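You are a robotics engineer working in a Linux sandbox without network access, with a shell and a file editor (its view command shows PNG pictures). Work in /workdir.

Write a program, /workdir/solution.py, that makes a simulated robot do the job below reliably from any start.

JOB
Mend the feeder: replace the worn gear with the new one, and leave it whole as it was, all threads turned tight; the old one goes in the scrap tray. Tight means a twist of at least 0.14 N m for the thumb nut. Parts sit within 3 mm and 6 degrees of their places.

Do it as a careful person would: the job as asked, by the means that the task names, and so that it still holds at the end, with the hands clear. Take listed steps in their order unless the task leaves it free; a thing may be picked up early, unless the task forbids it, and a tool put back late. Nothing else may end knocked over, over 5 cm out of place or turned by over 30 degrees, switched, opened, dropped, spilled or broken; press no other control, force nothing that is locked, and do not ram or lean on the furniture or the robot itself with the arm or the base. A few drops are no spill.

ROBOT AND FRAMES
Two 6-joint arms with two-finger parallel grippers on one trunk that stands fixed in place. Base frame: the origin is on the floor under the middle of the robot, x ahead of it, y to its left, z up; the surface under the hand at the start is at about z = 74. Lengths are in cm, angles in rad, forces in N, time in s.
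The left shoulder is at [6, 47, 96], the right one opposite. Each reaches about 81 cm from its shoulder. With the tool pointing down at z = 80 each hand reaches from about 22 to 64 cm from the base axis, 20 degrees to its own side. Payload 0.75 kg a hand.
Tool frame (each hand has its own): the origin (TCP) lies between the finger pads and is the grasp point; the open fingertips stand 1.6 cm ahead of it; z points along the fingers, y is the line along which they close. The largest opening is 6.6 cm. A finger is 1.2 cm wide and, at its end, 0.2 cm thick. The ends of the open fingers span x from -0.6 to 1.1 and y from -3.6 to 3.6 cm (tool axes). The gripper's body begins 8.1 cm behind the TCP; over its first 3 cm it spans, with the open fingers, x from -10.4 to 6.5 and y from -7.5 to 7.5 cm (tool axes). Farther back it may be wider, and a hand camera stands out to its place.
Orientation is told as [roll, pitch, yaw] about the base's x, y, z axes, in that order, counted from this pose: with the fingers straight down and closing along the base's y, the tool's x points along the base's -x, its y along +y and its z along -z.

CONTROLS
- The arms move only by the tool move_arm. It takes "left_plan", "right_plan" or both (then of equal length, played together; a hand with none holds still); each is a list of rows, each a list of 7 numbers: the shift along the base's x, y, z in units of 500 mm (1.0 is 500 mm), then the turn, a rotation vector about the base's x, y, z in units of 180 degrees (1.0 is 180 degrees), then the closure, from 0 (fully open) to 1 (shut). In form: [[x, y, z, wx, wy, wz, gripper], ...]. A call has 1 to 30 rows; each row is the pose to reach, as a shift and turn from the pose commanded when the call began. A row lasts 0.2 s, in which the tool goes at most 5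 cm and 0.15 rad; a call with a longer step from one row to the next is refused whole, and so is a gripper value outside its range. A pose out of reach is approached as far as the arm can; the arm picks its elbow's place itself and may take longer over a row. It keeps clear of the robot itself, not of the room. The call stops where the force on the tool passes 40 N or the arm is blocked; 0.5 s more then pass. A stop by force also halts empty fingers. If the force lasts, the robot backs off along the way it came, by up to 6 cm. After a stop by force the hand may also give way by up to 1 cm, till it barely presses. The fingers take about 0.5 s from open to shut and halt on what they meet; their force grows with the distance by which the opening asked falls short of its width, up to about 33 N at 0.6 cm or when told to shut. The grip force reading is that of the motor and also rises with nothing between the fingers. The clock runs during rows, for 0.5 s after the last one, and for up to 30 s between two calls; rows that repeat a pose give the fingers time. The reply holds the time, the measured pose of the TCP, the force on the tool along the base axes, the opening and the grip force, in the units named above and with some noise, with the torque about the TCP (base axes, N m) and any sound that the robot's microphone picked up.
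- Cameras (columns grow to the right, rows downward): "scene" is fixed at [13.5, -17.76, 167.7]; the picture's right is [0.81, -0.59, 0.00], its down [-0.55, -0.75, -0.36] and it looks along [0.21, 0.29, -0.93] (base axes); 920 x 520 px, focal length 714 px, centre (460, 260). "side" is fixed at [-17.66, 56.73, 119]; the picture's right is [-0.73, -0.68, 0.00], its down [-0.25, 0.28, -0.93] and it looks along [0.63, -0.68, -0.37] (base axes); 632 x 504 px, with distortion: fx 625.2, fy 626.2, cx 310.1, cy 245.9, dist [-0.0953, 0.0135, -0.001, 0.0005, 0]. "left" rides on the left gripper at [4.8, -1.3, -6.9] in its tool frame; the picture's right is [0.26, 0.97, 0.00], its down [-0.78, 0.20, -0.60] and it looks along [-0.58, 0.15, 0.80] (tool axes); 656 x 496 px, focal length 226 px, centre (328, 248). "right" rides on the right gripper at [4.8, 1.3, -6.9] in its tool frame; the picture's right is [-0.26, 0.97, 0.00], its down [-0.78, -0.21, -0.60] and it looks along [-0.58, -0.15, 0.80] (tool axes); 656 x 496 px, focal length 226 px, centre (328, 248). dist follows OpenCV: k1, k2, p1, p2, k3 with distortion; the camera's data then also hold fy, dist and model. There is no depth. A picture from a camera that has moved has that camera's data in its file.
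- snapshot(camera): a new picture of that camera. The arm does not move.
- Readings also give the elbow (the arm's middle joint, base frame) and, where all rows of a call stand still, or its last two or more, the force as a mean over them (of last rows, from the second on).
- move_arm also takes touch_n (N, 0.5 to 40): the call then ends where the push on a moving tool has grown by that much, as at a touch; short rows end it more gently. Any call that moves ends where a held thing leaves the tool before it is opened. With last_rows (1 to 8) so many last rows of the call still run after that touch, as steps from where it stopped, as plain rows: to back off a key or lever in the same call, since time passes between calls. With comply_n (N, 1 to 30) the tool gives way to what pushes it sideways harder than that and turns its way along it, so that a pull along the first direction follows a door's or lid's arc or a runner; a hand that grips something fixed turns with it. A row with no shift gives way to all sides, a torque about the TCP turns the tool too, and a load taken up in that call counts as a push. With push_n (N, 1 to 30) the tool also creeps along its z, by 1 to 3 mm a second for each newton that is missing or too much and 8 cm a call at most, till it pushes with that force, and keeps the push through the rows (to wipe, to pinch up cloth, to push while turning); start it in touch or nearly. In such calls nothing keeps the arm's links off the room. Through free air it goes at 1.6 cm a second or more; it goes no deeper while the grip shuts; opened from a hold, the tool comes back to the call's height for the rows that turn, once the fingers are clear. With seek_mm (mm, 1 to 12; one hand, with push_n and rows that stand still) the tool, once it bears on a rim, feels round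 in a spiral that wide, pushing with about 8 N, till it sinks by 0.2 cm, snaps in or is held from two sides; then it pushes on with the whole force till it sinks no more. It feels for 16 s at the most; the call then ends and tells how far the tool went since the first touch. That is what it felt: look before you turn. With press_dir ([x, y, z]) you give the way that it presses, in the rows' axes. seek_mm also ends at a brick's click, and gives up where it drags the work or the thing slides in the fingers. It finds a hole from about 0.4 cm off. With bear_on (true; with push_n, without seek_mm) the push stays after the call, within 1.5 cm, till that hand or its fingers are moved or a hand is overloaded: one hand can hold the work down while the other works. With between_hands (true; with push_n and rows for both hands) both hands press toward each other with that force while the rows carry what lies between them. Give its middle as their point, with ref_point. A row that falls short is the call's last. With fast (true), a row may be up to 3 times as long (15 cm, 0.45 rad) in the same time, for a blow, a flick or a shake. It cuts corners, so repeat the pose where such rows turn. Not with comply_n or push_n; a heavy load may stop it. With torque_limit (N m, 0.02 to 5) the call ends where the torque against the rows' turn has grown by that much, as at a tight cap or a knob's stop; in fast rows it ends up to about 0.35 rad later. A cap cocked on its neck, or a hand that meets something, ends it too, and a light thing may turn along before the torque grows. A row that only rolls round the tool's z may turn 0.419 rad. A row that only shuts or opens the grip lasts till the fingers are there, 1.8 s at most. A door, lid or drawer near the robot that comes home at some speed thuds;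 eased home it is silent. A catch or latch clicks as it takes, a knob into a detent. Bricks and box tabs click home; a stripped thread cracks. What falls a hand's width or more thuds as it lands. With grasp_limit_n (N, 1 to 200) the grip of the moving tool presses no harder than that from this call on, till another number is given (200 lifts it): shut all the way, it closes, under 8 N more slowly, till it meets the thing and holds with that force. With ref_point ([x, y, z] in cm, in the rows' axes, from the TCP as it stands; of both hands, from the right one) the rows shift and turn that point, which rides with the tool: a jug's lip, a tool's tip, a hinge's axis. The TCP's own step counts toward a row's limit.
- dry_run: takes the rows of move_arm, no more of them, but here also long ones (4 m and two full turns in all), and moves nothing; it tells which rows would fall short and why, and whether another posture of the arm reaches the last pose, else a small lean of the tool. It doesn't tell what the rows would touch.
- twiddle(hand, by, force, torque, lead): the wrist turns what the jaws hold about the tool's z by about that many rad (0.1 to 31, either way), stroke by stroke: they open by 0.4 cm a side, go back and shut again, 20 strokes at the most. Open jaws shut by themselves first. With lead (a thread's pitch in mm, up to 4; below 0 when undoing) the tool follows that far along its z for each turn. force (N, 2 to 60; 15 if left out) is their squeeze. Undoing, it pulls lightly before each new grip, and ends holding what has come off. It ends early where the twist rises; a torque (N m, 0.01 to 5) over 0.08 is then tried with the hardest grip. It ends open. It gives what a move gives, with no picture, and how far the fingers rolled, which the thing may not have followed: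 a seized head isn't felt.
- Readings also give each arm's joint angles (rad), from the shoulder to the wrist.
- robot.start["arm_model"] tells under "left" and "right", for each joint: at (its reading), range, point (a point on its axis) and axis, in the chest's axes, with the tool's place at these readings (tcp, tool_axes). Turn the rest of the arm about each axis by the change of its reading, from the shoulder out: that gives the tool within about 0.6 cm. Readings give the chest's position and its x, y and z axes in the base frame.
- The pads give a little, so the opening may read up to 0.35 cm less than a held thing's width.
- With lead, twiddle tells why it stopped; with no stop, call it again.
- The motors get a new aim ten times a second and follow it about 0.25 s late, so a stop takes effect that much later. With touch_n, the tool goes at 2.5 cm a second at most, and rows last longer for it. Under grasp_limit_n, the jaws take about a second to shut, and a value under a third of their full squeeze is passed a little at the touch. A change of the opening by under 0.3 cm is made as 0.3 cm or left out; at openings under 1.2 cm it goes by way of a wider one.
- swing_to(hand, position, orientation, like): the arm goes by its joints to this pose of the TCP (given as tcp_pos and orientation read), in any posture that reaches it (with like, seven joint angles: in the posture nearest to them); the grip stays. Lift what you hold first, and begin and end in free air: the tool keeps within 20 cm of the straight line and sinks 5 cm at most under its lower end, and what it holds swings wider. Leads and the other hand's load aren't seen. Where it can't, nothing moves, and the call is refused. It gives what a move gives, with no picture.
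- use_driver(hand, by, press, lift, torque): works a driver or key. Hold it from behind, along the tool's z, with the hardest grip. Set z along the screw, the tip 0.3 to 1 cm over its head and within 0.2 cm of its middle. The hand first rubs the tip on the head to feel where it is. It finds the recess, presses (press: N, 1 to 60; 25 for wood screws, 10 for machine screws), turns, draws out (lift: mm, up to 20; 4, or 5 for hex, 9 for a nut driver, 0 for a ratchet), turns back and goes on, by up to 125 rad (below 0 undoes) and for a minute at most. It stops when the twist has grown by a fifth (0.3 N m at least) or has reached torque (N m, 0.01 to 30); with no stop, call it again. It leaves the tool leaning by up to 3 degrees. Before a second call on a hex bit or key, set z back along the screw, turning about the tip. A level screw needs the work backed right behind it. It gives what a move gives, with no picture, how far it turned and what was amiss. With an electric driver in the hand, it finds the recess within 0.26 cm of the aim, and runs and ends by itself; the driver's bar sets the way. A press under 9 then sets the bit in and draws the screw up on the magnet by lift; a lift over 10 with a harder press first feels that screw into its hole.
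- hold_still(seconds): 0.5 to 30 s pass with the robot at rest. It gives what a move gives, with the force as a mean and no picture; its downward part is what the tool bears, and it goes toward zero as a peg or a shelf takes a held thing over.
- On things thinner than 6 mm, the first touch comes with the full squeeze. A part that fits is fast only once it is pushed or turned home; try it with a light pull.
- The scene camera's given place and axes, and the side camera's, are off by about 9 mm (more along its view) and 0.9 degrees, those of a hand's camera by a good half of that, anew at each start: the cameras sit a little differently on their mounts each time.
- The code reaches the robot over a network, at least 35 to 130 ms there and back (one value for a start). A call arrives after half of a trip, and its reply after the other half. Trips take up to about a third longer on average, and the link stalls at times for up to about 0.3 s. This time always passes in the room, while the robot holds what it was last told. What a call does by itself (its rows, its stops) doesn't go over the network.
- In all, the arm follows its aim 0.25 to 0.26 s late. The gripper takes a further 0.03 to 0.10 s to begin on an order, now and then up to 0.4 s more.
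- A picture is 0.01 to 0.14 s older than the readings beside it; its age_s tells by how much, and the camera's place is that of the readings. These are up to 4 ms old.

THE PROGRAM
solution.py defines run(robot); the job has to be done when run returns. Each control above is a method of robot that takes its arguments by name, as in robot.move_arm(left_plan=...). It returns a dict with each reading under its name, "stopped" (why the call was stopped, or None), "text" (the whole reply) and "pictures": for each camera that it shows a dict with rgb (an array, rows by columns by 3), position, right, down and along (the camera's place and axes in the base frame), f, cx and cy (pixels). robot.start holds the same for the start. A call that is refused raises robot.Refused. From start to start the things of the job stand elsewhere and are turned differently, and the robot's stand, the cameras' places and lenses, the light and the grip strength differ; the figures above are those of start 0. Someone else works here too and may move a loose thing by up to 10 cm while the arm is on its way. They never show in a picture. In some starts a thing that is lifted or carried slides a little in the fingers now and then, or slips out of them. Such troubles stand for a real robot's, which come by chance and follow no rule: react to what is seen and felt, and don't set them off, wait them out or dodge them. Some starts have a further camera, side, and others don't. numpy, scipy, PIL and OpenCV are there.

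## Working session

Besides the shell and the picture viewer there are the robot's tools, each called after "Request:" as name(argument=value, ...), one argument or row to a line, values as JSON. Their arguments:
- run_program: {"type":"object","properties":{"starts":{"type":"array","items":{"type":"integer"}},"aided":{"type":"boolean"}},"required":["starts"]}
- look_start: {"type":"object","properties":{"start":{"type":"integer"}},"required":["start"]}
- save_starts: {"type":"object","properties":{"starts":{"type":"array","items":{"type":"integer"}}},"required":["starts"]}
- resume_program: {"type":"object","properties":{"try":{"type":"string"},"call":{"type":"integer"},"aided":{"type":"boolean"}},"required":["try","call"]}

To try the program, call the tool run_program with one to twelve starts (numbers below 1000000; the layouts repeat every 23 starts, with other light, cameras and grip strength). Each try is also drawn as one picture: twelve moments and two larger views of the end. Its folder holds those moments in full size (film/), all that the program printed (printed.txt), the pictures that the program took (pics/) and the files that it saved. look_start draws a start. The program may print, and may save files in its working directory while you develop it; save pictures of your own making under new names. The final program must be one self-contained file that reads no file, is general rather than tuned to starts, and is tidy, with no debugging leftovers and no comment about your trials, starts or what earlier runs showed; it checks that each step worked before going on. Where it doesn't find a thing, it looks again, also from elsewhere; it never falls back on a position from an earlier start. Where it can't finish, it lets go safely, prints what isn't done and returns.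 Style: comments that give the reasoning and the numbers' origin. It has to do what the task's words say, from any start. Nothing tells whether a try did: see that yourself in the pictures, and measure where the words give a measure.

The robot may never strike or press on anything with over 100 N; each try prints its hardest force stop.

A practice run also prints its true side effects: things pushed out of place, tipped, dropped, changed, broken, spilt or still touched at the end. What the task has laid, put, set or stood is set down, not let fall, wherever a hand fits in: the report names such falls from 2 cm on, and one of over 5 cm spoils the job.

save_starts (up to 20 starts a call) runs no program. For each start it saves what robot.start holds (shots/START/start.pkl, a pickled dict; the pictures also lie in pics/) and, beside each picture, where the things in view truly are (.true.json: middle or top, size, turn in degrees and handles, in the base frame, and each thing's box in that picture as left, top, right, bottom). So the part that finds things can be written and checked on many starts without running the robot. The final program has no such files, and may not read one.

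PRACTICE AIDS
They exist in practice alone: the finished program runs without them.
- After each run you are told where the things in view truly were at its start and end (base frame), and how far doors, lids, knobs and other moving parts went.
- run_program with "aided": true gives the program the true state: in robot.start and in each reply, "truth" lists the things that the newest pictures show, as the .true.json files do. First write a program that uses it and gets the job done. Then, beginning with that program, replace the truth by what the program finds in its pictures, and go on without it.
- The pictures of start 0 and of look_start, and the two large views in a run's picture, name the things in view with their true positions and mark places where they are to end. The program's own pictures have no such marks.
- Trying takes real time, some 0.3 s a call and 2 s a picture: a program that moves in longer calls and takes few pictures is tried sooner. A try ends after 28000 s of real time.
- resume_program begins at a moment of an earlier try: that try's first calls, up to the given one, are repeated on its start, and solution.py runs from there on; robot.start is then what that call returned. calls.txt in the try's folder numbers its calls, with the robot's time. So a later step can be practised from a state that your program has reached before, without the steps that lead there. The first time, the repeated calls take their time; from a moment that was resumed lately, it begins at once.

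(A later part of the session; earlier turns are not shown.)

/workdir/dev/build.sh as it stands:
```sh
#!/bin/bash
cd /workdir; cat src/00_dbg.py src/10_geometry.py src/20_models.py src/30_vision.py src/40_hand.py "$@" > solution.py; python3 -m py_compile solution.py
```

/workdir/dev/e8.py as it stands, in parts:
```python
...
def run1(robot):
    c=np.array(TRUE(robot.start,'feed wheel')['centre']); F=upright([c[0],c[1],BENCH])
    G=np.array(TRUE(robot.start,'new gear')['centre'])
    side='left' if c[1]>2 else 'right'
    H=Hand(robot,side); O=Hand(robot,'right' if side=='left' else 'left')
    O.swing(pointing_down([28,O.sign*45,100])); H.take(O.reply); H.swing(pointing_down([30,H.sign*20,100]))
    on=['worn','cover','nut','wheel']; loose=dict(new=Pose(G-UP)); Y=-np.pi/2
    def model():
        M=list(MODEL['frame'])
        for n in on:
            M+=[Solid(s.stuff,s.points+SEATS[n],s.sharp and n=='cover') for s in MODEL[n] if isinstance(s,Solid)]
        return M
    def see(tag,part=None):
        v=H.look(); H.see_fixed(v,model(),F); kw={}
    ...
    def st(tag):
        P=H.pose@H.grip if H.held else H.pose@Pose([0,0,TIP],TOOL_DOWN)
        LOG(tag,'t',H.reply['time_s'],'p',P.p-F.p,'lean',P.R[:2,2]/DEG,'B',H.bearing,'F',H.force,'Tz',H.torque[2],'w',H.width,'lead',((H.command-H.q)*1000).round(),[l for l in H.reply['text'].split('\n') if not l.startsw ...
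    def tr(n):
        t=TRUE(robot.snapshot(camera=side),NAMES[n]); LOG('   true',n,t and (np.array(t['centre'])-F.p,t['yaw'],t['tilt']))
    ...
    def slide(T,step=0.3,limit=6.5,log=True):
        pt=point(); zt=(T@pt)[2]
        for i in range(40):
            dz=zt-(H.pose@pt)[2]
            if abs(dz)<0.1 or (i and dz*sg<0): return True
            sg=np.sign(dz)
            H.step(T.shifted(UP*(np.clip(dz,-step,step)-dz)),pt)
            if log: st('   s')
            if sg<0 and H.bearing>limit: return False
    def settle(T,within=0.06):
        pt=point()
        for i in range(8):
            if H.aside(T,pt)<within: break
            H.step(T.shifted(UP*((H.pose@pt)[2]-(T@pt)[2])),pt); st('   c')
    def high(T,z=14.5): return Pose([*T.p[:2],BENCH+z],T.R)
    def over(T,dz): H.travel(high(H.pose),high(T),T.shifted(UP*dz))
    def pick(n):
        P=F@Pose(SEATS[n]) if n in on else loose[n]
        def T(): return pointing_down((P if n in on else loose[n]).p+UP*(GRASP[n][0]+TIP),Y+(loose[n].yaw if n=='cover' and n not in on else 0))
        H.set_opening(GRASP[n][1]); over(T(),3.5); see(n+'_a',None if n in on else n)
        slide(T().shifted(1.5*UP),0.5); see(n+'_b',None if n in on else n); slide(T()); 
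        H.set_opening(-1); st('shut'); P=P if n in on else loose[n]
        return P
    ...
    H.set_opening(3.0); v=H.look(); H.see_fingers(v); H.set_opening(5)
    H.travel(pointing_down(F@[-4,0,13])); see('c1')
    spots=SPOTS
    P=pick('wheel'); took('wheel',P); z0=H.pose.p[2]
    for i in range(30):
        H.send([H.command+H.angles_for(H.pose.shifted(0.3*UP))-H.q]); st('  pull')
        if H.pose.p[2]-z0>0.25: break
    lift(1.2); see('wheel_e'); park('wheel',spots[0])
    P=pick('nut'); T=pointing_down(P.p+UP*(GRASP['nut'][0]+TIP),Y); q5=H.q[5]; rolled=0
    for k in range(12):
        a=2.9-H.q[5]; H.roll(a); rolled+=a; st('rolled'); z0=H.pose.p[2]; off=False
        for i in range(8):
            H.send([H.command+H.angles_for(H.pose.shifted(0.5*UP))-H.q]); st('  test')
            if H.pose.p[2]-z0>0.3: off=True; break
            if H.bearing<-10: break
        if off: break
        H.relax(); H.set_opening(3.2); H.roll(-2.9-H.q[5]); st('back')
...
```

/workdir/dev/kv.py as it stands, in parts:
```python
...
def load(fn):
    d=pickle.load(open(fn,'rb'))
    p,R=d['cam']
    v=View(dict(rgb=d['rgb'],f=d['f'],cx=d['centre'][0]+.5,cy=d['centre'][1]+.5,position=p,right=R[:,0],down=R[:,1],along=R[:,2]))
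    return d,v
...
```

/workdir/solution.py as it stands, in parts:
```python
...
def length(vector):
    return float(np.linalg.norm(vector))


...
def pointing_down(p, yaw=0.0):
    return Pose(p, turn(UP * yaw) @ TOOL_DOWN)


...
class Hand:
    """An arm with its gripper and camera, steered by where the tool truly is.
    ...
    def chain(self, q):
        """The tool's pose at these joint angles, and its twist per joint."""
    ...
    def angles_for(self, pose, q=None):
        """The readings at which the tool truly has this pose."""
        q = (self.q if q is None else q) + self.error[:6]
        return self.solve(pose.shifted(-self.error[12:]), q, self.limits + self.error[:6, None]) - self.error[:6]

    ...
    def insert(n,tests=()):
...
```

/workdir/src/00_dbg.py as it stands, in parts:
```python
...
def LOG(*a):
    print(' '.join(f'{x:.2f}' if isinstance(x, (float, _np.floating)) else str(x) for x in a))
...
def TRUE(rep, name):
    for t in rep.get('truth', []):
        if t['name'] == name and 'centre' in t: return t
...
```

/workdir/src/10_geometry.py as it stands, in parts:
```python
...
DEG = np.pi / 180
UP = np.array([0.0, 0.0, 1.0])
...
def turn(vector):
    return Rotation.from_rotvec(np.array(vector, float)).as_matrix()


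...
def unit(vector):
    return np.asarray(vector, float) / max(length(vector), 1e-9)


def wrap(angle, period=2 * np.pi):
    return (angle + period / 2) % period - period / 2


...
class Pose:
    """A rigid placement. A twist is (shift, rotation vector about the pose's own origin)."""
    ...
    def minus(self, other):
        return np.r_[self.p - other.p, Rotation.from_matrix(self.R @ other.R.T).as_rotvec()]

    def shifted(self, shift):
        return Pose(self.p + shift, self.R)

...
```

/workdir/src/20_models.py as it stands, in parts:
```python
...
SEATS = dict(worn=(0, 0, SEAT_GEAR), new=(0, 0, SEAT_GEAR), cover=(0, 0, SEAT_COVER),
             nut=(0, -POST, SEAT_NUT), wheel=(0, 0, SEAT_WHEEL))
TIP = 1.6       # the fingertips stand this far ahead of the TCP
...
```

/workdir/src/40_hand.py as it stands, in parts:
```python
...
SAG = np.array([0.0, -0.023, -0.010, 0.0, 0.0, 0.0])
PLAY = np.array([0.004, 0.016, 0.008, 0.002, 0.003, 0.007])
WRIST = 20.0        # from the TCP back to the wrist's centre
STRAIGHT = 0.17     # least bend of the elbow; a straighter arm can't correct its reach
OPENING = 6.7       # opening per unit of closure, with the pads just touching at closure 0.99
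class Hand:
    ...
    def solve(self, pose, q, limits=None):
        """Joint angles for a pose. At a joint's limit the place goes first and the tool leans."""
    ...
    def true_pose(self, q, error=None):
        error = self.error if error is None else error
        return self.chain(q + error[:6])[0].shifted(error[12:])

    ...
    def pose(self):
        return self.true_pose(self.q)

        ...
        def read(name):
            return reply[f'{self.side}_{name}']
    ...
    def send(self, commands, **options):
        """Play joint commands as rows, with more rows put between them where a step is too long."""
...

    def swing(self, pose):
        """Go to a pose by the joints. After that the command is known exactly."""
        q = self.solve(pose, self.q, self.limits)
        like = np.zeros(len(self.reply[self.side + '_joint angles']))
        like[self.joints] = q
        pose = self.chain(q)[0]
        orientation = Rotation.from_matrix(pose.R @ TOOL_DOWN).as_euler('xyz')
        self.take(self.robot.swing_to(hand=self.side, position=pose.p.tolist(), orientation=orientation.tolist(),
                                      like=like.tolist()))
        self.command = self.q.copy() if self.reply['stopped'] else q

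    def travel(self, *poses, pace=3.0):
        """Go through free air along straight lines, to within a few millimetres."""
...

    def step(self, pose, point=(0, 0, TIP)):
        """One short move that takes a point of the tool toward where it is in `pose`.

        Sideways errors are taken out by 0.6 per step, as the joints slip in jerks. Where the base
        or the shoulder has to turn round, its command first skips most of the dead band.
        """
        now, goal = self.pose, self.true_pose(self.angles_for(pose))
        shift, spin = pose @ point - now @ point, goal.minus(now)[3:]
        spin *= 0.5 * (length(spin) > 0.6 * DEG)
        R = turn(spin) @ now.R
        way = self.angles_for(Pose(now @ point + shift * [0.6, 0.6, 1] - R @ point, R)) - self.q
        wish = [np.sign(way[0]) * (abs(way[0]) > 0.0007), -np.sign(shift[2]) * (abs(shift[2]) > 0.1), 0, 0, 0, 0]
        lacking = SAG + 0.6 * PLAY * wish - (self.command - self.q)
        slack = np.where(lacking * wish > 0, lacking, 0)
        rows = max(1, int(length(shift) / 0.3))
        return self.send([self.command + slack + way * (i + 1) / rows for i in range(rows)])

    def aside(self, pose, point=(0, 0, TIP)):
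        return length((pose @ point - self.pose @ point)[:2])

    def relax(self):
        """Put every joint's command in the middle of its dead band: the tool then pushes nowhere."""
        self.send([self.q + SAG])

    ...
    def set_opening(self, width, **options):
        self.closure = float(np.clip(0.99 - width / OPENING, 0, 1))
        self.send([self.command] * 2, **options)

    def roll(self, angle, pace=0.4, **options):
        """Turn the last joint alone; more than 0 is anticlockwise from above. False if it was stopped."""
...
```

View /workdir/v/a.png

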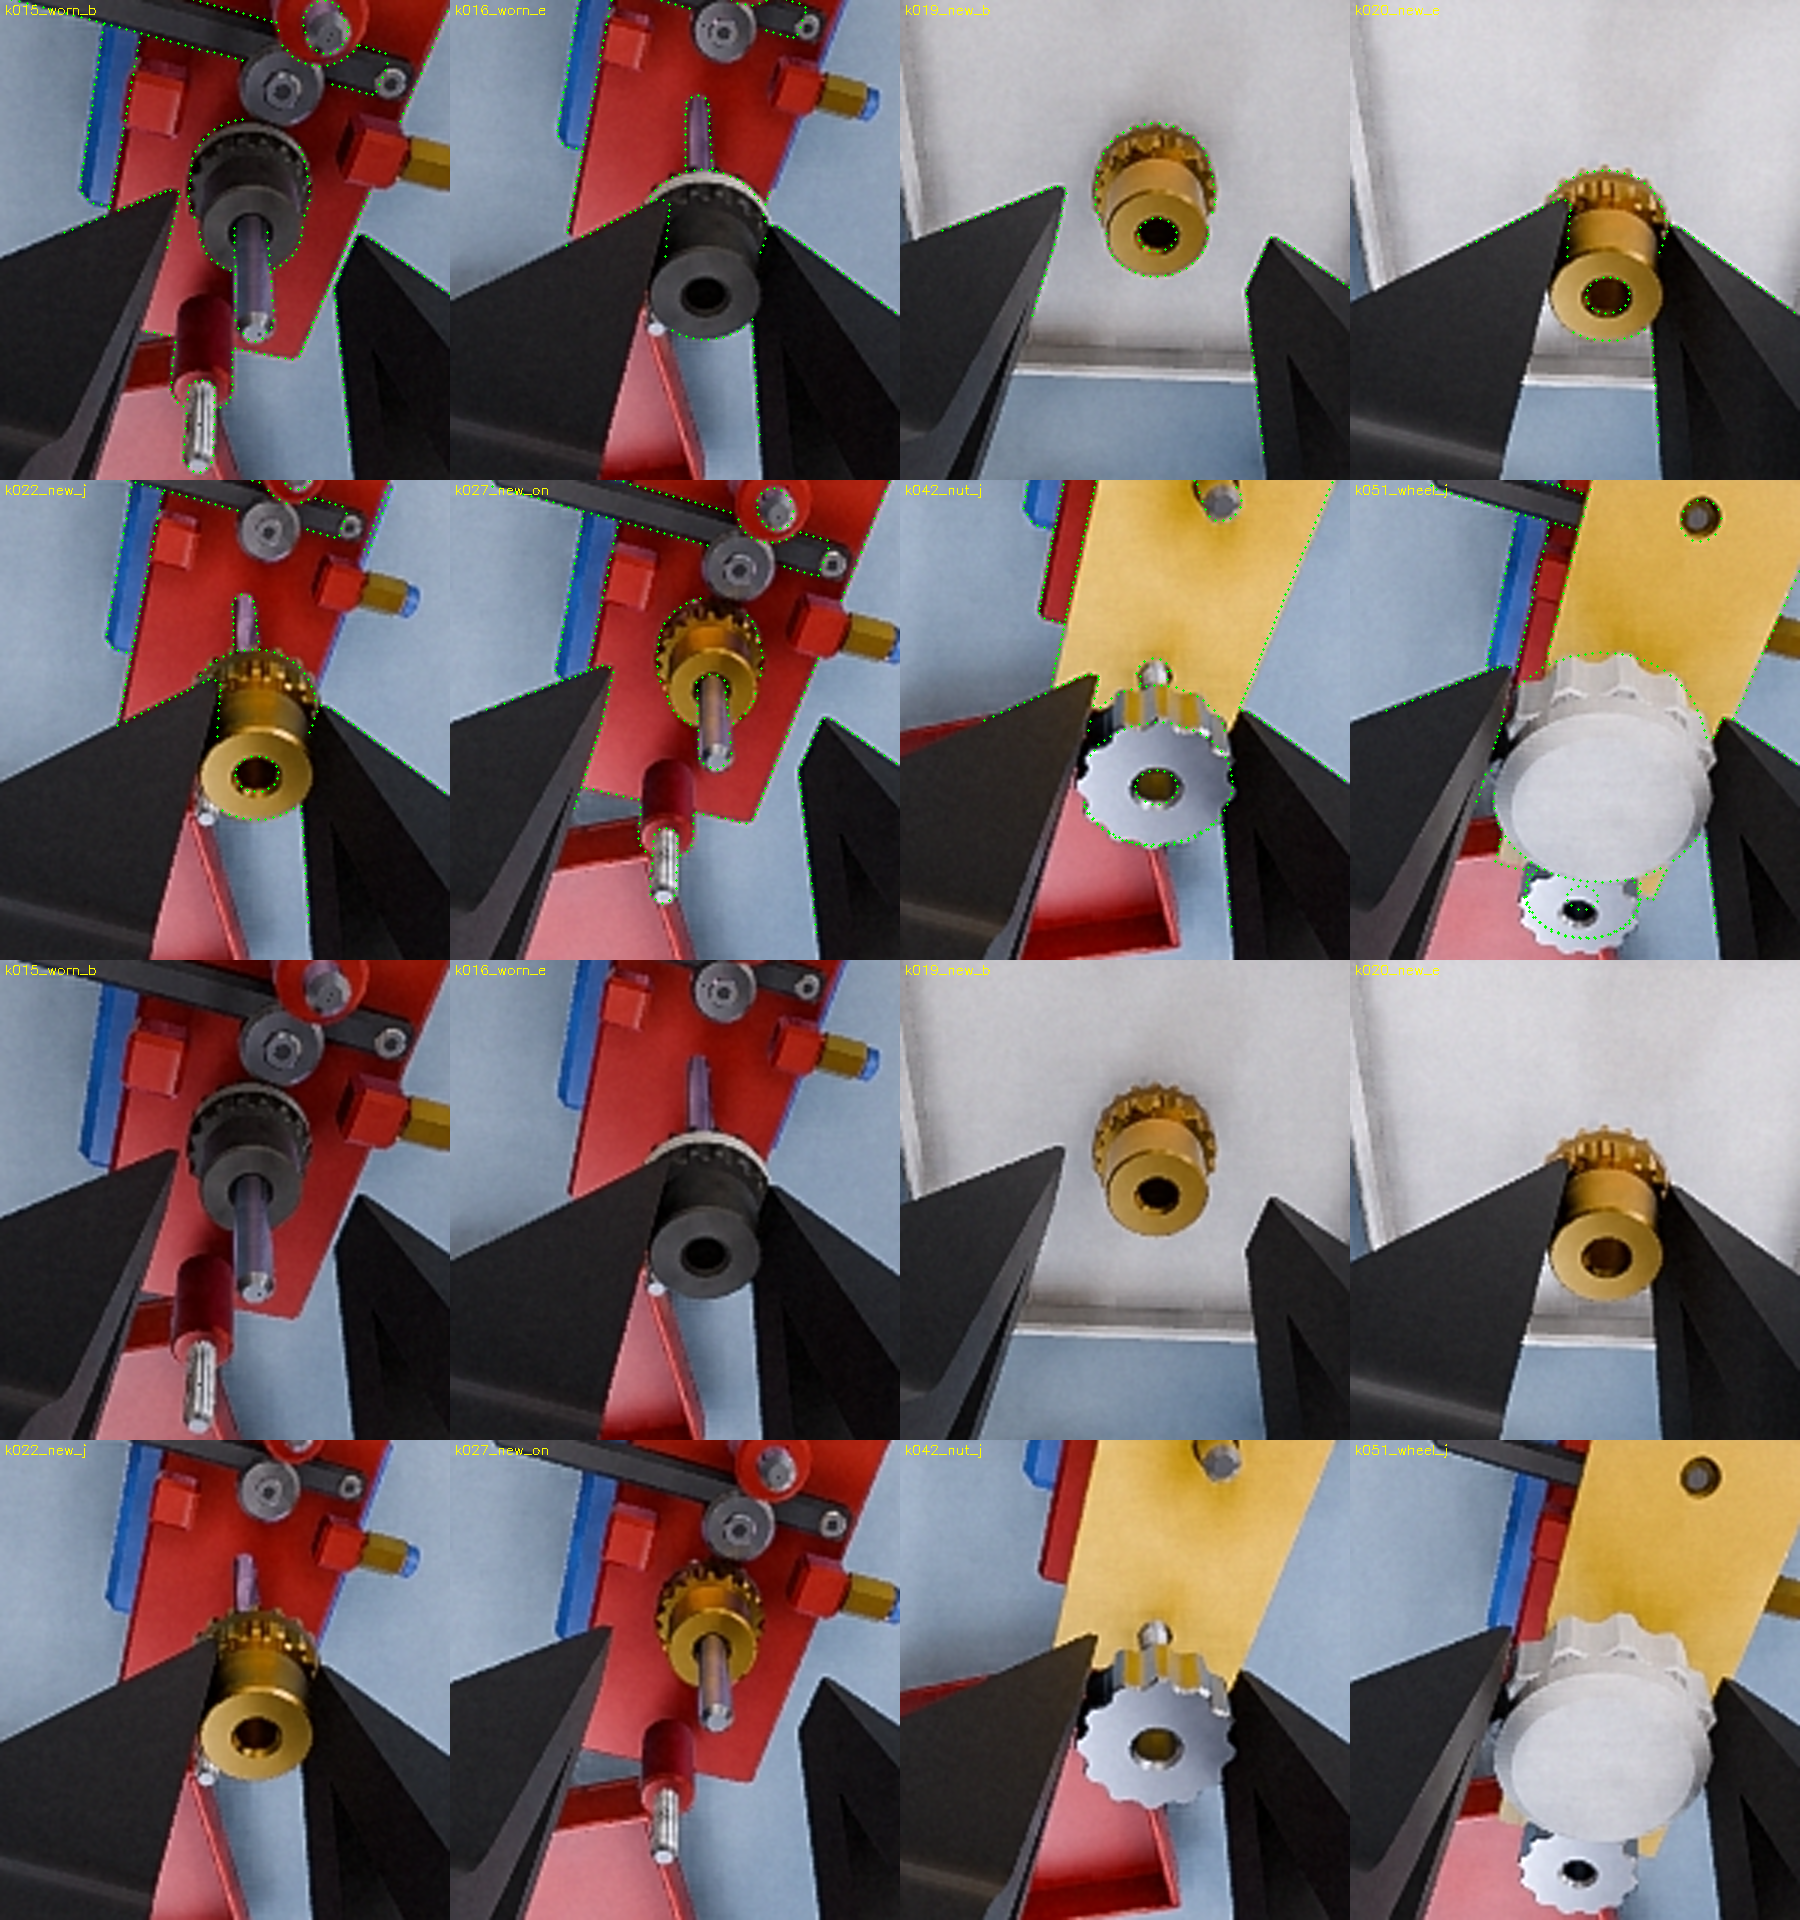

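```bash
cd /workdir; cat > dev/t16.py <<'E'
import sys,pickle,numpy as np,types
sys.path.insert(0,'.')
import solution as S
rob=types.SimpleNamespace(start=pickle.load(open('shots/6/start.pkl','rb'))); H=S.Hand(rob,'left')
print(rob.start['arm_model']['left']['range'],H.zero)
for a in (-0.2,-0.1,0,0.1,0.17,0.25,0.3,0.35,0.4,0.5,0.6,0.8,1.0):
    q=np.array([0.7,1.0,a,0,1.0,0]); w=H.chain(q)[0]@[0,0,-S.WRIST]; print(a,round(S.length(w-H.shoulder),2))
for side in ('left','right'):
    H=S.Hand(rob,side); s=H.sign
    for p in ([46,6.7*s,84.5],[41,0,84.5],[30,10*s,76],[25,25*s,76],[46,-5,84.5]):
        print(side,p,H.angles_for(S.pointing_down(p,-np.pi/2)).round(2),H.angles_for(S.pointing_down(p,0)).round(2))
E
python3 dev/t16.py
```

```text
[[-3.05433, 3.05433], [-1.81514, 1.22173], [0.0, 0.0], [0.03491, 3.10669], [-3.05433, 3.05433], [-1.8326, 2.19911], [-3.05433, 3.05433]] [ 0.68  0.04  1.48 -0.    1.64  0.68]
-0.2 59.37
-0.1 59.9
0 60.27
0.1 60.49
0.17 60.55
0.25 60.54
0.3 60.48
0.35 60.38
0.4 60.25
0.5 59.86
0.6 59.33
0.8 57.82
1.0 55.74
left [46, 6.7, 84.5] [ 0.79  0.91  0.85 -0.    1.39 -0.78] [0.79 0.91 0.85 0.   1.39 0.79]
left [41, 0, 84.5] [ 0.93  1.02  0.62 -0.    1.5  -0.64] [0.93 1.02 0.62 0.   1.5  0.93]
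left [30, 10, 76] [ 1.    0.63  1.71 -0.    0.81 -0.58] [1.   0.63 1.71 0.   0.81 0.99]
left [25, 25, 76] [ 0.86  0.32  2.34 -0.    0.48 -0.71] [0.86 0.32 2.34 0.   0.48 0.86]
left [46, -5, 84.5] [ 0.92  1.16  0.17 -0.    1.67 -0.65] [0.92 1.16 0.37 0.   1.32 0.91]
right [46, -6.7, 84.5] [0.79 0.9  0.85 0.   1.39 2.36] [0.79 0.9  0.85 0.   1.39 0.79]
right [41, 0, 84.5] [0.93 1.02 0.63 0.   1.5  2.5 ] [0.93 1.02 0.62 0.   1.5  0.93]
right [30, -10, 76] [1.   0.63 1.71 0.   0.8  2.56] [1.   0.63 1.71 0.   0.81 0.99]
right [25, -25, 76] [0.86 0.32 2.34 0.   0.48 2.43] [0.86 0.32 2.34 0.   0.48 0.86]
right [46, -5, 84.5] [0.81 0.98 0.71 0.   1.46 2.38] [0.81 0.98 0.71 0.   1.46 0.81]
```

```bash
cd /workdir; python3 - <<'E'
import pickle,glob,numpy as np
np.set_printoptions(precision=2,suppress=True,linewidth=200)
for f in sorted(glob.glob('runs/011_start6/k*.pkl'))[::5]+sorted(glob.glob('runs/00[5679]*/k*.pkl'))[::6]:
    d=pickle.load(open(f,'rb'))
    if 'error' not in d: continue
    e=d['error']; print(f[5:],'q',d['q'],'joint',e[:6]*57.3,'mount',e[6:9],e[9:12]*57.3,'shift',e[12:])
E
```

```text
011_start6/k001_c1.pkl q [ 0.78  0.68  1.18 -0.    1.35  0.73] joint [-0.55 -0.03 -0.15  0.2  -3.47  1.86] mount [ 0.51 -0.42  0.16] [ 0.07  0.04 -0.07] shift [-1.62 -0.41 -0.14]
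011_start6/k006_nut_a.pkl q [ 0.78  0.93  0.69 -0.    1.59 -0.84] joint [ 0.03  0.43 -0.67 -0.13 -3.3   2.69] mount [ 0.49 -0.4   0.13] [0.24 0.24 0.01] shift [-1.39  0.06 -0.04]
011_start6/k011_cover_b.pkl q [ 0.73  0.84  0.96  0.    1.41 -0.89] joint [ 0.08  0.56 -0.76 -0.13 -3.4   2.73] mount [ 0.49 -0.4   0.13] [0.23 0.24 0.01] shift [-1.4   0.12  0.06]
011_start6/k016_worn_e.pkl q [ 0.73  0.82  0.92 -0.    1.47 -0.89] joint [-0.08  0.65 -0.76  0.02 -3.45  2.57] mount [ 0.49 -0.4   0.13] [0.24 0.22 0.02] shift [-1.46  0.04  0.18]
011_start6/k021_new_i.pkl q [ 0.75  0.83  0.85 -0.04  1.56 -0.87] joint [-0.04  0.61 -0.7   0.04 -3.44  2.62] mount [ 0.49 -0.4   0.13] [0.24 0.22 0.01] shift [-1.44  0.07  0.17]
011_start6/k026_new_k.pkl q [ 0.75  0.86  0.83 -0.04  1.57 -0.87] joint [-0.07  0.6  -0.7   0.06 -3.42  2.53] mount [ 0.49 -0.4   0.13] [0.24 0.22 0.01] shift [-1.43  0.07  0.18]
011_start6/k031_cover_i.pkl q [ 0.73  0.8   0.95 -0.01  1.44 -0.89] joint [-0.15  0.58 -0.61  0.18 -3.65  2.51] mount [ 0.49 -0.4   0.13] [0.23 0.28 0.  ] shift [-1.47  0.05  0.2 ]
011_start6/k036_cover_k.pkl q [ 0.74  0.82  0.94 -0.02  1.44 -0.88] joint [-0.18  0.61 -0.61  0.15 -3.61  2.49] mount [ 0.49 -0.4   0.13] [0.23 0.28 0.01] shift [-1.46  0.02  0.21]
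011_start6/k041_nut_i.pkl q [ 0.78  0.93  0.72 -0.    1.56 -0.84] joint [-0.05  0.61 -0.76 -0.   -3.56  2.58] mount [ 0.49 -0.4   0.13] [ 0.2   0.25 -0.01] shift [-1.54  0.09  0.11]
011_start6/k046_nut_k.pkl q [ 0.78  1.02  0.55 -0.02  1.67 -0.83] joint [-0.02  0.82 -1.15 -0.12 -3.53  2.55] mount [ 0.49 -0.41  0.14] [ 0.16  0.21 -0.03] shift [-1.69  0.27  0.16]
011_start6/k051_wheel_j.pkl q [ 0.73  0.88  0.86  0.02  1.54 -0.89] joint [ 0.13  0.89 -1.26 -0.21 -3.4   2.63] mount [ 0.49 -0.43  0.14] [ 0.09  0.2  -0.07] shift [-1.56  0.18  0.09]
011_start6/k056_end.pkl q [ 0.73  0.97  0.54  0.01  1.77 -0.88] joint [ 0.29  0.99 -1.3  -0.4  -3.13  2.67] mount [ 0.5  -0.42  0.14] [ 0.11  0.2  -0.06] shift [-1.49  0.19  0.15]
007_start6/k001_c1.pkl q [ 0.78  0.68  1.17 -0.    1.34  0.74] joint [-0.7  -0.11 -0.07  0.14 -3.46  1.75] mount [ 0.51 -0.42  0.16] [ 0.08  0.04 -0.07] shift [-1.7  -0.53 -0.19]
007_start6/k007_wheel_e.pkl q [ 0.73  0.79  0.95  0.    1.44 -0.89] joint [-0.69  0.1  -0.34 -0.16 -3.23  1.98] mount [ 0.5  -0.39  0.14] [0.28 0.16 0.03] shift [-1.78 -0.59 -0.18]
007_start6/k013_nut_b.pkl q [ 0.77  0.96  0.72  0.    1.53 -0.85] joint [ 0.43  0.35 -1.07 -0.2  -2.91  3.05] mount [ 0.5  -0.4   0.13] [0.25 0.19 0.01] shift [-1.17  0.34 -0.3 ]
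007_start6/k019_nut_3.pkl q [ 0.81  0.65  1.58 -0.    0.98 -0.81] joint [ 0.19  0.28 -0.91 -0.04 -2.78  2.82] mount [ 0.49 -0.41  0.12] [ 0.25  0.27 -0.01] shift [-1.3   0.17 -0.2 ]
007_start6/k025_cover_e.pkl q [ 0.73  0.85  0.99  0.01  1.37 -0.89] joint [ 0.27  0.45 -0.91 -0.19 -3.04  2.79] mount [ 0.49 -0.41  0.12] [ 0.25  0.28 -0.  ] shift [-1.23  0.17 -0.1 ]
```

```bash
cd /workdir; python3 - <<'E'
s=open('src/40_hand.py').read()
a=s.index("    def step(self, pose, point"); b=s.index("    def aside(self")
s=s[:a]+'''    def step(self, goal, point, rise):
        """Rise by so much (sink, if below 0) while a point of the tool is steered over its place in `goal`.

        The wrist has the least friction, so it takes out the last 0.15 cm, and the lean that this
        leaves is put up with to 1 degree. Errors are taken out by 0.6 per step, as joints slip in
        jerks. Where the base or the shoulder has to turn round, its command skips the dead band.
        """
        now, aim = self.pose, self.true_pose(self.angles_for(goal))
        miss, spin = 0.6 * (goal @ point - now @ point)[:2], 0.6 * aim.minus(now)[3:]
        coarse = beyond(miss, 0.6 * 0.15)
        R = turn(np.r_[beyond(spin[:2], 0.6 * DEG), beyond(spin[2:], 0.15 * DEG)]) @ now.R
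        way = self.angles_for(Pose(now @ point + np.r_[coarse, rise] - R @ point, R)) - self.q
        wrist = self.chain(self.q + self.error[:6])[1][:, 3:5]
        lever = wrist[:3] + np.cross(wrist[3:].T, now.R @ point).T
        way[3:5] += np.linalg.solve(lever[:2], miss - coarse)
        wish = [np.sign(way[0]) * (abs(way[0]) > 0.0007), -np.sign(rise), 0, 0, 0, 0]
        lacking = SAG + 0.6 * PLAY * wish - (self.command - self.q)
        slack = np.where(lacking * wish > 0, lacking, 0)
        rows = max(1, int(abs(rise) / 0.3))
        return self.send([self.command + slack + way * (i + 1) / rows for i in range(rows)])

'''+s[b:]
s=s.replace("STRAIGHT = 0.17     # least bend of the elbow; a straighter arm can't correct its reach","STRAIGHT = 0.45     # least reading of the elbow, which is straight at 0.21")
s=s.replace('''    def swing(self, pose):
        """Go to a pose by the joints. After that the command is known exactly."""
        q = self.solve(pose, self.q, self.limits)
''','''    def swing(self, q):
        """Go to these joint angles. After that the command is known exactly."""
''')
open('src/40_hand.py','w').write(s)
s=open('src/10_geometry.py').read()
s=s.replace('''def wrap(angle''','''def beyond(vector, band):
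    """What is left of a vector when it is shortened by `band`."""
    return unit(vector) * max(length(vector) - band, 0)


def wrap(angle''')
open('src/10_geometry.py','w').write(s)
s=open('dev/e8.py').read()
s=s.replace("O.swing(pointing_down([28,O.sign*45,100]))","O.swing(O.angles_for(pointing_down([28,O.sign*45,100])))").replace("H.swing(pointing_down([30,H.sign*20,100]))","H.swing(H.angles_for(pointing_down([30,H.sign*20,100])))")
s=s.replace("H.step(T.shifted(UP*(np.clip(dz,-step,step)-dz)),pt)","H.step(T,pt,np.clip(dz,-step,step))")
s=s.replace("H.step(T.shifted(UP*((H.pose@pt)[2]-(T@pt)[2])),pt); st('   c')","H.step(T,pt,0); st('   c')")
a=s.index("    P=pick('nut'); T=")
s=s[:a]+'''    T=pointing_down(F@SEATS['nut']+UP*(0.3+TIP),Y)
    def regrip(q5,force=200,z=0):
        H.relax(); H.set_opening(3.2); H.travel(H.pose.shifted(3.5*UP)); c=H.command.copy(); c[5]=q5; H.swing(c); st('swung')
        T2=pointing_down(T.p+UP*z,H.pose.yaw); slide(T2.shifted(UP*1.5),0.5); slide(T2); H.set_opening(-1,grasp_limit_n=force); st('shut'); LOG(H.squeeze)
    def twist(n,d,tag):
        q5=H.q[5]
        for i in range(n):
            H.roll(d); t=TRUE(robot.snapshot(camera=side),'thumb nut') if i%4==3 else None
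            LOG(tag,f'{H.q[5]-q5:.3f} lead {H.command[5]-H.q[5]:.3f} Tz {H.torque[2]:.2f} w {H.width}',t and t['yaw'],[l for l in H.reply['text'].split('\\n') if 'heard' in l])
    H.set_opening(3.2); over(T,3.5); see('nut_a')
    regrip(0.0); tr('nut'); twist(12,0.02,'undo'); H.roll(2.5); tr('nut')
    for force,pace in ((200,0.05),(8,0.1),(12,0.2),(200,0.1)):
        LOG('TRY',force,pace)
        regrip(1.5,force); q5=H.q[5]; H.roll(-4.0,pace=pace,torque_limit=0.08); st(f'stopped {H.q[5]-q5:.3f}'); tr('nut')
        regrip(0.0); twist(12,0.02,'undo'); H.roll(2.5); tr('nut')
    regrip(1.5,8); q5=H.q[5]; H.roll(-4.0,pace=0.2); st(f'slipped {H.q[5]-q5:.3f}'); tr('nut')
    regrip(1.5); twist(48,-0.02,'tighten'); tr('nut')
    regrip(0.0); twist(16,0.02,'undo')
    H.relax(); H.set_opening(3.2); H.travel(H.pose.shifted(3.5*UP))
SPOTS=[(-10,-3),(-9,3),(0,12),(-15,-1)]
'''
open('dev/e9.py','w').write(s)
E
dev/build.sh dev/e9.py; cat > dev/p.sh <<'E'
#!/bin/bash
sed -e "s/\['stops so far[^]]*\]//; s/\[\]//" /workdir/runs/$1*/printed.txt > /workdir/v/p.txt; wc -l /workdir/v/p.txt
E
chmod +x dev/p.sh
```

```text
(no output)
```

Request:
run_program(
  starts=[6],
  aided=true,
)

```text
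start 6: the program ran to its end; ended at 394 s after 417 calls; force stops 0; side effects: none; picture: runs/012_start6/film.png
truly, at the start (base frame, cm): new gear middle [31.1, 19.7, 75.4], turned -78.0 degrees; feeder cover middle [46.0, 10.0, 81.6], turned -90.0 degrees; thumb nut middle [46.0, 6.7, 82.7], turned -90.0 degrees; feed wheel middle [46.0, 10.0, 83.2], turned -90.0 degrees; worn gear middle [46.0, 10.0, 80.0], turned -90.0 degrees; scrap tray top [44.4, -4.7, 74.4], turned -63.0 degrees; scrap tray middle [44.4, -4.7, 75.1], turned -63.0 degrees; spares dish middle [31.1, 19.7, 74.6], turned -78.0 degrees; blue fuse middle [42.5, 40.2, 75.8], turned -90.0 degrees; terminal block middle [48.0, 40.2, 75.8], turned -90.0 degrees; red fuse middle [42.5, 45.8, 75.8], turned -90.0 degrees; module stand middle [48.0, 43.0, 74.7], turned -90.0 degrees; terminal block middle [48.0, 45.8, 75.8], turned -90.0 degrees; memory card middle [53.5, 43.0, 76.2], turned -90.0 degrees; feeder leaflet middle [71.9, 10.8, 87.3], turned -89.0 degrees
truly, at the end (base frame, cm): new gear middle [31.1, 19.7, 75.4], turned -78.0 degrees; feeder cover middle [46.1, 10.0, 81.6], turned -90.0 degrees; thumb nut middle [46.0, 6.7, 82.7], turned -84.0 degrees; feed wheel middle [36.0, 7.2, 74.8], turned -89.0 degrees; worn gear middle [46.0, 10.0, 80.0], turned -90.0 degrees; scrap tray top [44.4, -4.7, 74.4], turned -63.0 degrees; scrap tray middle [44.4, -4.7, 75.1], turned -63.0 degrees; spares dish middle [31.1, 19.7, 74.6], turned -78.0 degrees; feeder leaflet middle [71.9, 10.8, 87.3], turned -89.0 degrees; terminal block middle [48.0, 40.2, 75.8], turned -90.0 degrees; blue fuse middle [42.5, 40.2, 75.8], turned -90.0 degrees; module stand middle [48.0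, 43.0, 74.7], turned -90.0 degrees; memory card middle [53.5, 43.0, 76.2], turned -90.0 degrees; terminal block middle [48.0, 45.8, 75.8], turned -90.0 degrees; red fuse middle [42.5, 45.8, 75.8], turned -90.0 degrees
.36 w 2.01 None []
tighten -0.847 lead -0.020 Tz 0.38 w 2.01 None []
tighten -0.862 lead -0.025 Tz 0.39 w 2.01 -86.00 []
tighten -0.887 lead -0.020 Tz 0.39 w 2.01 None []
tighten -0.904 lead -0.023 Tz 0.37 w 2.01 None []
tighten -0.932 lead -0.015 Tz 0.12 w 2.01 None []
tighten -0.949 lead -0.018 Tz 0.19 w 1.98 -86.00 []
   true nut (array([ 0. , -3.3,  8.7]), -86.0, 0)
swung t 369.60 p [-0.51 -3.16 11.44] lean [ 0.56 -1.09] B -4.42 F [ 6.8 -6.5 -2.6] Tz 0.09 w 3.19 lead [  0. -38. -15.  -1.   3. -10.] []
   s t 370.40 p [-0.38 -3.27 11.16] lean [ 0.33 -1.  ] B 1.42 F [-10.5   9.9  -1.3] Tz 0.03 w 3.19 lead [ -5.  -8. -18.  -0.  -2.  -4.] []
   s t 371.20 p [-0.25 -3.39 10.66] lean [ 0.34 -1.1 ] B 2.16 F [-11.2  10.6  -0.6] Tz 0.07 w 3.19 lead [ -7. -15.  -3.  -2. -14.  -3.] []
   s t 372.10 p [ 0.14 -3.56 10.43] lean [-0.55 -0.38] B 2.62 F [ 1.8 -2.1  3.1] Tz -0.03 w 3.19 lead [ -6. -10.  -1.  -3.  -3.  -2.] []
   s t 372.90 p [ 0.03 -3.32  9.53] lean [-0.35 -0.59] B 0.52 F [ 4.6 -4.   1.5] Tz 0.02 w 3.19 lead [ -5.  -9. -17.  -4.  10.   1.] []
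   s t 373.70 p [ 0.03 -3.29  9.35] lean [-0.27 -0.67] B 2.23 F [-5.4  5.7  1. ] Tz -0.07 w 3.19 lead [ -5.  -9. -12.  -4.   5.   3.] []
   s t 374.50 p [ 0.03 -3.31  9.13] lean [-0.4  -0.54] B 2.91 F [ 2.5 -2.   3.4] Tz -0.08 w 3.19 lead [ -5.  -5. -16.  -3.   9.   5.] []
   s t 375.30 p [ 0.06 -3.32  9.01] lean [-0.48 -0.46] B 2.13 F [ 1.  -0.6  2.3] Tz -0.06 w 3.19 lead [ -5.  -3. -15.  -2.   8.   6.] []
   s t 376.10 p [-0.04 -3.16  8.39] lean [ 0.1  -1.01] B 2.64 F [-6.2  5.3  1.5] Tz -0.06 w 3.19 lead [ -4. -13.  -6.  -2.  -3.   7.] []
shut t 377.30 p [-0.05 -3.18  8.37] lean [ 0.02 -0.94] B 4.03 F [ 4.18 -4.32  4.87] Tz -0.12 w 2.08 lead [ -4. -11. -11.  -2.   2.   7.] []
33.00
undo 0.008 lead 0.019 Tz -0.27 w 2.08 None []
undo 0.033 lead 0.014 Tz -0.30 w 2.08 None []
undo 0.052 lead 0.015 Tz -0.28 w 2.08 None []
undo 0.073 lead 0.014 Tz -0.26 w 2.08 -85.00 []
undo 0.092 lead 0.015 Tz -0.27 w 2.08 None []
undo 0.113 lead 0.014 Tz -0.21 w 2.08 None []
undo 0.140 lead 0.007 Tz -0.05 w 2.08 None []
undo 0.156 lead 0.011 Tz -0.17 w 2.05 -85.00 []
undo 0.177 lead 0.010 Tz -0.20 w 2.05 None []
undo 0.191 lead 0.016 Tz -0.24 w 2.05 None []
undo 0.212 lead 0.015 Tz -0.30 w 2.05 None []
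undo 0.232 lead 0.015 Tz -0.22 w 2.05 -85.00 []
undo 0.251 lead 0.016 Tz -0.30 w 2.05 None []
undo 0.268 lead 0.019 Tz -0.29 w 2.05 None []
undo 0.285 lead 0.022 Tz -0.30 w 2.05 None []
undo 0.308 lead 0.019 Tz -0.35 w 2.05 -84.00 []
```

```bash
cd /workdir; dev/p.sh 012; grep -v -E "^   s |^swung|^fixed" v/p.txt | sed -e 's/ None//' | cut -c1-150 | awk '/^(undo|tighten)/{printf "%s %s/%s/%s/%s %s| ", ($1==last?"":"\n"$1), $2,$4,$6,$8,$9; last=$1; next} {last=""; print "\n"$0}' | grep -v '^$'
```

```text
347 /workdir/v/p.txt
fingers left 0.85 1.00 96 [ 0.51  0.42  0.17  0.   -0.   -0.  ]
fingers left 0.90 0.99 76 [ 0.03  0.01 -0.04  0.   -0.   -0.  ]
shut t 26.10 p [0.   0.03 8.58] lean [-0.21 -0.57] B 3.72 F [ 0.51 -0.84  3.86] Tz 0.02 w 3.07 lead [ -2. -13.  -1.  -2.  -3.  -3.] 
  pull t 26.90 p [0.  0.  8.4] lean [-0.01  0.01] B 1.53 F [ 3.4 -3.9  2.3] Tz 0.01 w 3.07 lead [ -2. -16.  -5.  -2.   4.  -3.] 
  pull t 27.70 p [0.  0.  8.4] lean [ 0. -0.] B -0.85 F [-0.5 -0.1 -0.9] Tz 0.04 w 3.07 lead [ -2. -19.  -9.  -2.  11.  -3.] 
  pull t 28.50 p [ 0.   -0.01  8.4 ] lean [ 0. -0.] B -4.87 F [-1.5  1.6 -5.2] Tz 0.05 w 3.07 lead [ -2. -23. -12.  -2.  18.  -3.] 
  pull t 29.30 p [-0.01 -0.01  8.41] lean [ 0.01 -0.01] B -8.95 F [-3.8  3.3 -9.7] Tz 0.01 w 3.07 lead [ -2. -26. -16.  -2.  25.  -3.] 
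  pull t 30.10 p [-0.01 -0.01  8.41] lean [ 0.07 -0.02] B -12.39 F [ -4.5   3.1 -13.2] Tz -0.02 w 3.07 lead [ -2. -30. -18.  -2.  31.  -3.] 
  pull t 30.90 p [-0.02  0.    8.4 ] lean [ 0.07 -0.12] B -15.09 F [ -0.3  -2.2 -14.9] Tz 0.04 w 3.07 lead [ -2. -34. -22.  -1.  37.  -4.] 
  pull t 31.70 p [-0.02  0.    8.41] lean [ 0.08 -0.13] B -18.78 F [  0.5  -1.2 -18.6] Tz 0.02 w 3.07 lead [ -2. -37. -25.  -1.  44.  -4.] 
  pull t 32.50 p [-0.03  0.05  8.98] lean [ 0.28 -0.35] B -8.36 F [ 5.  -4.4 -7.3] Tz 0.00 w 3.07 lead [ -2. -38. -15.  -0.  29.  -4.] ['heard: pop']
held wheel 0.74 43 [-0.03  0.01  1.81] [-0.04  0.86 -0.17]
open t 45.00 p [-10.06  -2.75   0.22] lean [-0.37 -0.33] B -1.11 F [-0.37  0.62 -1.11] Tz 0.00 w 4.37 lead [  0. -22. -11.  -0.  -2.   0.] 
part wheel 0.84 0.82 47 [-10.07  -2.76  -0.01]
   true wheel (array([-10. ,  -2.8,   0.8]), -89.0, 0)
shut t 68.90 p [-0.   -3.24  8.04] lean [-0.17 -0.29] B 2.33 F [ 0.44 -0.06  2.38] Tz -0.17 w 2.08 lead [ -0. -10. -10.   2.   2.   3.] 
32.80
   true nut (array([ 0. , -3.3,  8.7]), -90.0, 0)
undo 0.011/0.012/-0.25/2.08 |  0.033/0.010/-0.25/2.08 |  0.054/0.008/-0.24/2.08 |  0.073/0.010/-0.20/2.08 -86.00|  0.092/0.011/-0.23/2.08 |  0.113/0.010/-0.19/2.08 |  0.133/0.010/-0.16/2.08 |  0.152/0.011/-0.16/2.08 -82.00|  0.173/0.010/-0.15/2.08 |  0.194/0.009/-0.18/2.08 |  0.213/0.010/-0.13/2.08 |  0.235/0.007/-0.13/2.08 -77.00| 
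   true nut (array([ 0. , -3.3,  8.7]), 66.0, 0)
TRY 200 0.05
shut t 95.00 p [-0.03 -3.32  8.18] lean [ 0.01 -0.15] B 4.09 F [ 1.17 -1.43  4.34] Tz 0.04 w 2.05 lead [  0. -10.  -5.  -6.  -1.  -3.] 
33.40
stopped -3.988 t 116.70 p [ 0.98 -3.3   8.15] lean [-1.51  0.72] B -1.08 F [ 0.8  0.  -1. ] Tz 0.30 w 1.71 lead [ 10. -15.   2.   3.  26. -15.] 
   true nut (array([ 0. , -3.3,  8.7]), -99.0, 0)
STOPPED stopped in row 1 (left hand): the held thing left the tool; the commanded pose is now the measured one
shut t 132.20 p [ 0.07 -3.28  8.28] lean [-0.5   0.53] B 3.57 F [-3.77  3.69  2.83] Tz 0.15 w 2.05 lead [ 3. -8. -6.  4.  1. -3.] 
32.90
undo 0.003/0.014/-0.27/2.05 |  0.023/0.014/-0.28/2.05 |  0.039/0.018/-0.34/2.05 |  0.062/0.015/-0.38/2.05 -99.00|  0.080/0.016/-0.31/2.01 |  0.101/0.015/-0.29/2.01 |  0.122/0.015/-0.35/2.01 |  0.138/0.019/-0.34/2.05 -98.00|  0.162/0.015/-0.37/2.05 |  0.179/0.018/-0.31/2.05 |  0.207/0.010/-0.28/2.05 |  0.225/0.012/-0.28/2.05 -97.00| 
   true nut (array([ 0. , -3.3,  8.7]), 43.0, 0)
TRY 8 0.10
shut t 158.30 p [-0.07 -3.35  8.01] lean [0.1  0.34] B 1.83 F [-1.64  1.47  1.53] Tz 0.02 w 2.14 lead [ -1. -17.   2.  -0.  -3.  -2.] 
9.10
STOPPED stopped in row 14 (left hand): the torque grew by the amount asked; the commanded pose is now the measured one
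stopped -1.159 t 163.10 p [-0.13 -3.23  7.95] lean [0.2  0.19] B -0.55 F [-5.6  5.5 -1.6] Tz -0.13 w 2.14 lead [0. 0. 0. 0. 0. 0.] ['stopped in row 14
   true nut (array([ 0. , -3.3,  8.7]), -21.0, 0)
shut t 178.00 p [-0.11 -3.19  8.16] lean [-0.05  0.25] B 2.50 F [-6.26  5.96  1.31] Tz 0.02 w 2.05 lead [ -0. -12. -11.   5.  -6.  -4.] 
33.00
undo 0.010/0.006/-0.10/2.05 |  0.027/0.008/-0.12/2.05 |  0.046/0.010/-0.10/2.05 |  0.067/0.009/-0.13/2.05 -17.00|  0.083/0.012/-0.11/2.05 |  0.104/0.012/-0.07/2.05 |  0.127/0.009/-0.10/2.05 |  0.149/0.006/-0.12/2.05 -12.00|  0.167/0.009/-0.11/2.05 |  0.190/0.006/-0.14/2.05 |  0.211/0.005/-0.10/2.05 |  0.232/0.004/-0.08/2.05 -7.00| 
   true nut (array([ 0. , -3.3,  8.7]), 135.0, 0)
TRY 12 0.20
shut t 204.80 p [-0.02 -3.28  8.33] lean [-0.17  0.37] B 3.43 F [-0.54  0.72  3.31] Tz -0.01 w 2.14 lead [ 1. -9. -5. -2.  0.  1.] 
9.80
stopped -3.987 t 211.60 p [-0.12 -3.26  8.06] lean [0.1  0.02] B 1.54 F [-9.5  8.7 -0.2] Tz 0.17 w 2.11 lead [ -1. -16.  -1.   0.  -4. -12.] 
   true nut (array([ 0. , -3.3,  8.7]), -69.0, 0)
shut t 226.80 p [-0.04 -3.19  8.08] lean [-0.23 -0.01] B 3.85 F [ 0.32 -0.46  3.92] Tz 0.03 w 2.01 lead [  1.  -6. -13.  -3.   4.   4.] 
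32.80
undo 0.017/0.007/-0.18/2.01 |  0.034/0.010/-0.20/2.01 |  0.053/0.011/-0.19/2.01 |  0.073/0.011/-0.15/2.01 -65.00|  0.092/0.013/-0.17/2.01 |  0.115/0.009/-0.16/2.01 |  0.134/0.010/-0.10/2.01 |  0.153/0.011/-0.12/2.01 -61.00|  0.176/0.009/-0.13/2.01 |  0.196/0.008/-0.14/2.01 |  0.218/0.007/-0.08/2.01 |  0.236/0.008/-0.14/2.01 -56.00| 
   true nut (array([ 0. , -3.3,  8.7]), 87.0, 0)
TRY 200 0.10
shut t 252.30 p [-0.01 -3.31  8.13] lean [-0.22 -0.32] B 2.54 F [-8.25  8.4   0.94] Tz -0.12 w 2.08 lead [ -0. -13.  -4.   0.  -4.   0.] 
32.90
STOPPED stopped in row 29 (left hand): the torque grew by the amount asked; the commanded pose is now the measured one
stopped -2.785 t 260.80 p [ 0.05 -3.22  8.11] lean [-0.08 -0.39] B -0.67 F [-10.4   9.7  -2.6] Tz -0.23 w 2.08 lead [0. 0. 0. 0. 0. 0.] ['stopped in r
   true nut (array([ 0. , -3.3,  8.7]), -73.0, 0)
shut t 276.40 p [ 0.01 -3.27  8.34] lean [-0.4   0.16] B 3.10 F [-3.29  2.75  2.5 ] Tz 0.04 w 2.05 lead [ 0. -7. -7. -5.  4. -1.] 
33.40
undo 0.006/0.013/-0.24/2.05 |  0.023/0.015/-0.29/2.05 |  0.047/0.011/-0.24/2.05 |  0.064/0.015/-0.22/2.05 -69.00|  0.087/0.012/-0.18/2.05 |  0.106/0.012/-0.20/2.05 |  0.126/0.013/-0.17/2.05 |  0.148/0.010/-0.15/2.05 -64.00|  0.169/0.009/-0.12/2.05 |  0.188/0.010/-0.13/2.05 |  0.210/0.009/-0.10/2.05 |  0.230/0.008/-0.13/2.05 -60.00| 
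   true nut (array([ 0. , -3.3,  8.7]), 83.0, 0)
shut t 303.50 p [-0.02 -3.3   8.13] lean [-0.28 -0.24] B 2.90 F [-3.47  3.34  2.24] Tz 0.02 w 2.14 lead [ -0. -14.   0.  -0.  -3.   1.] 
9.00
slipped -3.990 t 309.20 p [-0.31 -3.24  7.94] lean [ 0.26 -0.56] B 4.47 F [-2.2  0.7  4.2] Tz 0.20 w 2.14 lead [ -3. -14.  -6.  -2.  -6.  -8.] 
   true nut (array([ 0. , -3.3,  8.7]), -70.0, 0)
shut t 325.30 p [ 0.   -3.29  8.29] lean [-0.39 -0.35] B 2.67 F [-4.44  4.31  1.81] Tz 0.04 w 2.05 lead [ -3. -14.   1.   2.  -3.  -7.] 
32.50
tighten -0.014/-0.013/0.25/2.05 |  -0.032/-0.015/0.25/2.05 |  -0.051/-0.016/0.28/2.05 |  -0.072/-0.015/0.31/2.05 -74.00|  -0.090/-0.017/0.31/2.05 |  -0.108/-0.019/0.30/2.05 |  -0.132/-0.015/0.34/2.05 |  -0.149/-0.018/0.27/2.05 -76.00|  -0.167/-0.020/0.32/2.05 |  -0.191/-0.016/0.32/2.05 |  -0.206/-0.021/0.29/2.05 |  -0.235/-0.012/0.26/2.01 -76.00|  -0.251/-0.016/0.26/2.01 |  -0.268/-0.019/0.31/2.05 |  -0.293/-0.014/0.31/2.05 |  -0.311/-0.016/0.33/2.05 -77.00|  -0.328/-0.019/0.33/2.05 |  -0.350/-0.017/0.34/2.05 |  -0.367/-0.020/0.34/2.05 |  -0.390/-0.017/0.36/2.05 -79.00|  -0.406/-0.021/0.39/2.05 |  -0.428/-0.019/0.38/2.05 |  -0.451/-0.016/0.37/2.05 |  -0.463/-0.024/0.39/2.05 -81.00|  -0.486/-0.021/0.42/2.05 |  -0.507/-0.020/0.45/2.05 |  -0.528/-0.019/0.44/2.05 |  -0.542/-0.025/0.42/2.05 -83.00|  -0.568/-0.019/0.41/2.05 |  -0.582/-0.025/0.43/2.05 |  -0.608/-0.019/0.37/2.05 |  -0.627/-0.020/0.41/2.05 -84.00|  -0.649/-0.019/0.35/2.08 |  -0.674/-0.013/0.15/2.05 |  -0.695/-0.012/0.23/2.05 |  -0.714/-0.013/0.22/2.05 -85.00|  -0.733/-0.014/0.25/2.05 |  -0.751/-0.016/0.24/2.01 |  -0.768/-0.019/0.34/2.01 |  -0.787/-0.020/0.36/2.01 -85.00|  -0.806/-0.021/0.35/2.01 |  -0.826/-0.021/0.36/2.01 |  -0.847/-0.020/0.38/2.01 |  -0.862/-0.025/0.39/2.01 -86.00|  -0.887/-0.020/0.39/2.01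 |  -0.904/-0.023/0.37/2.01 |  -0.932/-0.015/0.12/2.01 |  -0.949/-0.018/0.19/1.98 -86.00| 
   true nut (array([ 0. , -3.3,  8.7]), -86.0, 0)
shut t 377.30 p [-0.05 -3.18  8.37] lean [ 0.02 -0.94] B 4.03 F [ 4.18 -4.32  4.87] Tz -0.12 w 2.08 lead [ -4. -11. -11.  -2.   2.   7.] 
33.00
undo 0.008/0.019/-0.27/2.08 |  0.033/0.014/-0.30/2.08 |  0.052/0.015/-0.28/2.08 |  0.073/0.014/-0.26/2.08 -85.00|  0.092/0.015/-0.27/2.08 |  0.113/0.014/-0.21/2.08 |  0.140/0.007/-0.05/2.08 |  0.156/0.011/-0.17/2.05 -85.00|  0.177/0.010/-0.20/2.05 |  0.191/0.016/-0.24/2.05 |  0.212/0.015/-0.30/2.05 |  0.232/0.015/-0.22/2.05 -85.00|  0.251/0.016/-0.30/2.05 |  0.268/0.019/-0.29/2.05 |  0.285/0.022/-0.30/2.05 |  0.308/0.019/-0.35/2.05 -84.00| 
```

```bash
cd /workdir; cat > dev/e10.py <<'E'

def run(robot):
    hands=[Hand(robot,s) for s in ('left','right')]
    for H in hands: H.swing(H.angles_for(pointing_down([28,H.sign*45,100])))
    r=robot.snapshot(camera='scene')
    _pk.dump((r['pictures']['scene'],r['truth']),open('scene.pkl','wb'))
E
dev/build.sh dev/e10.py
```

```text
(no output)
```

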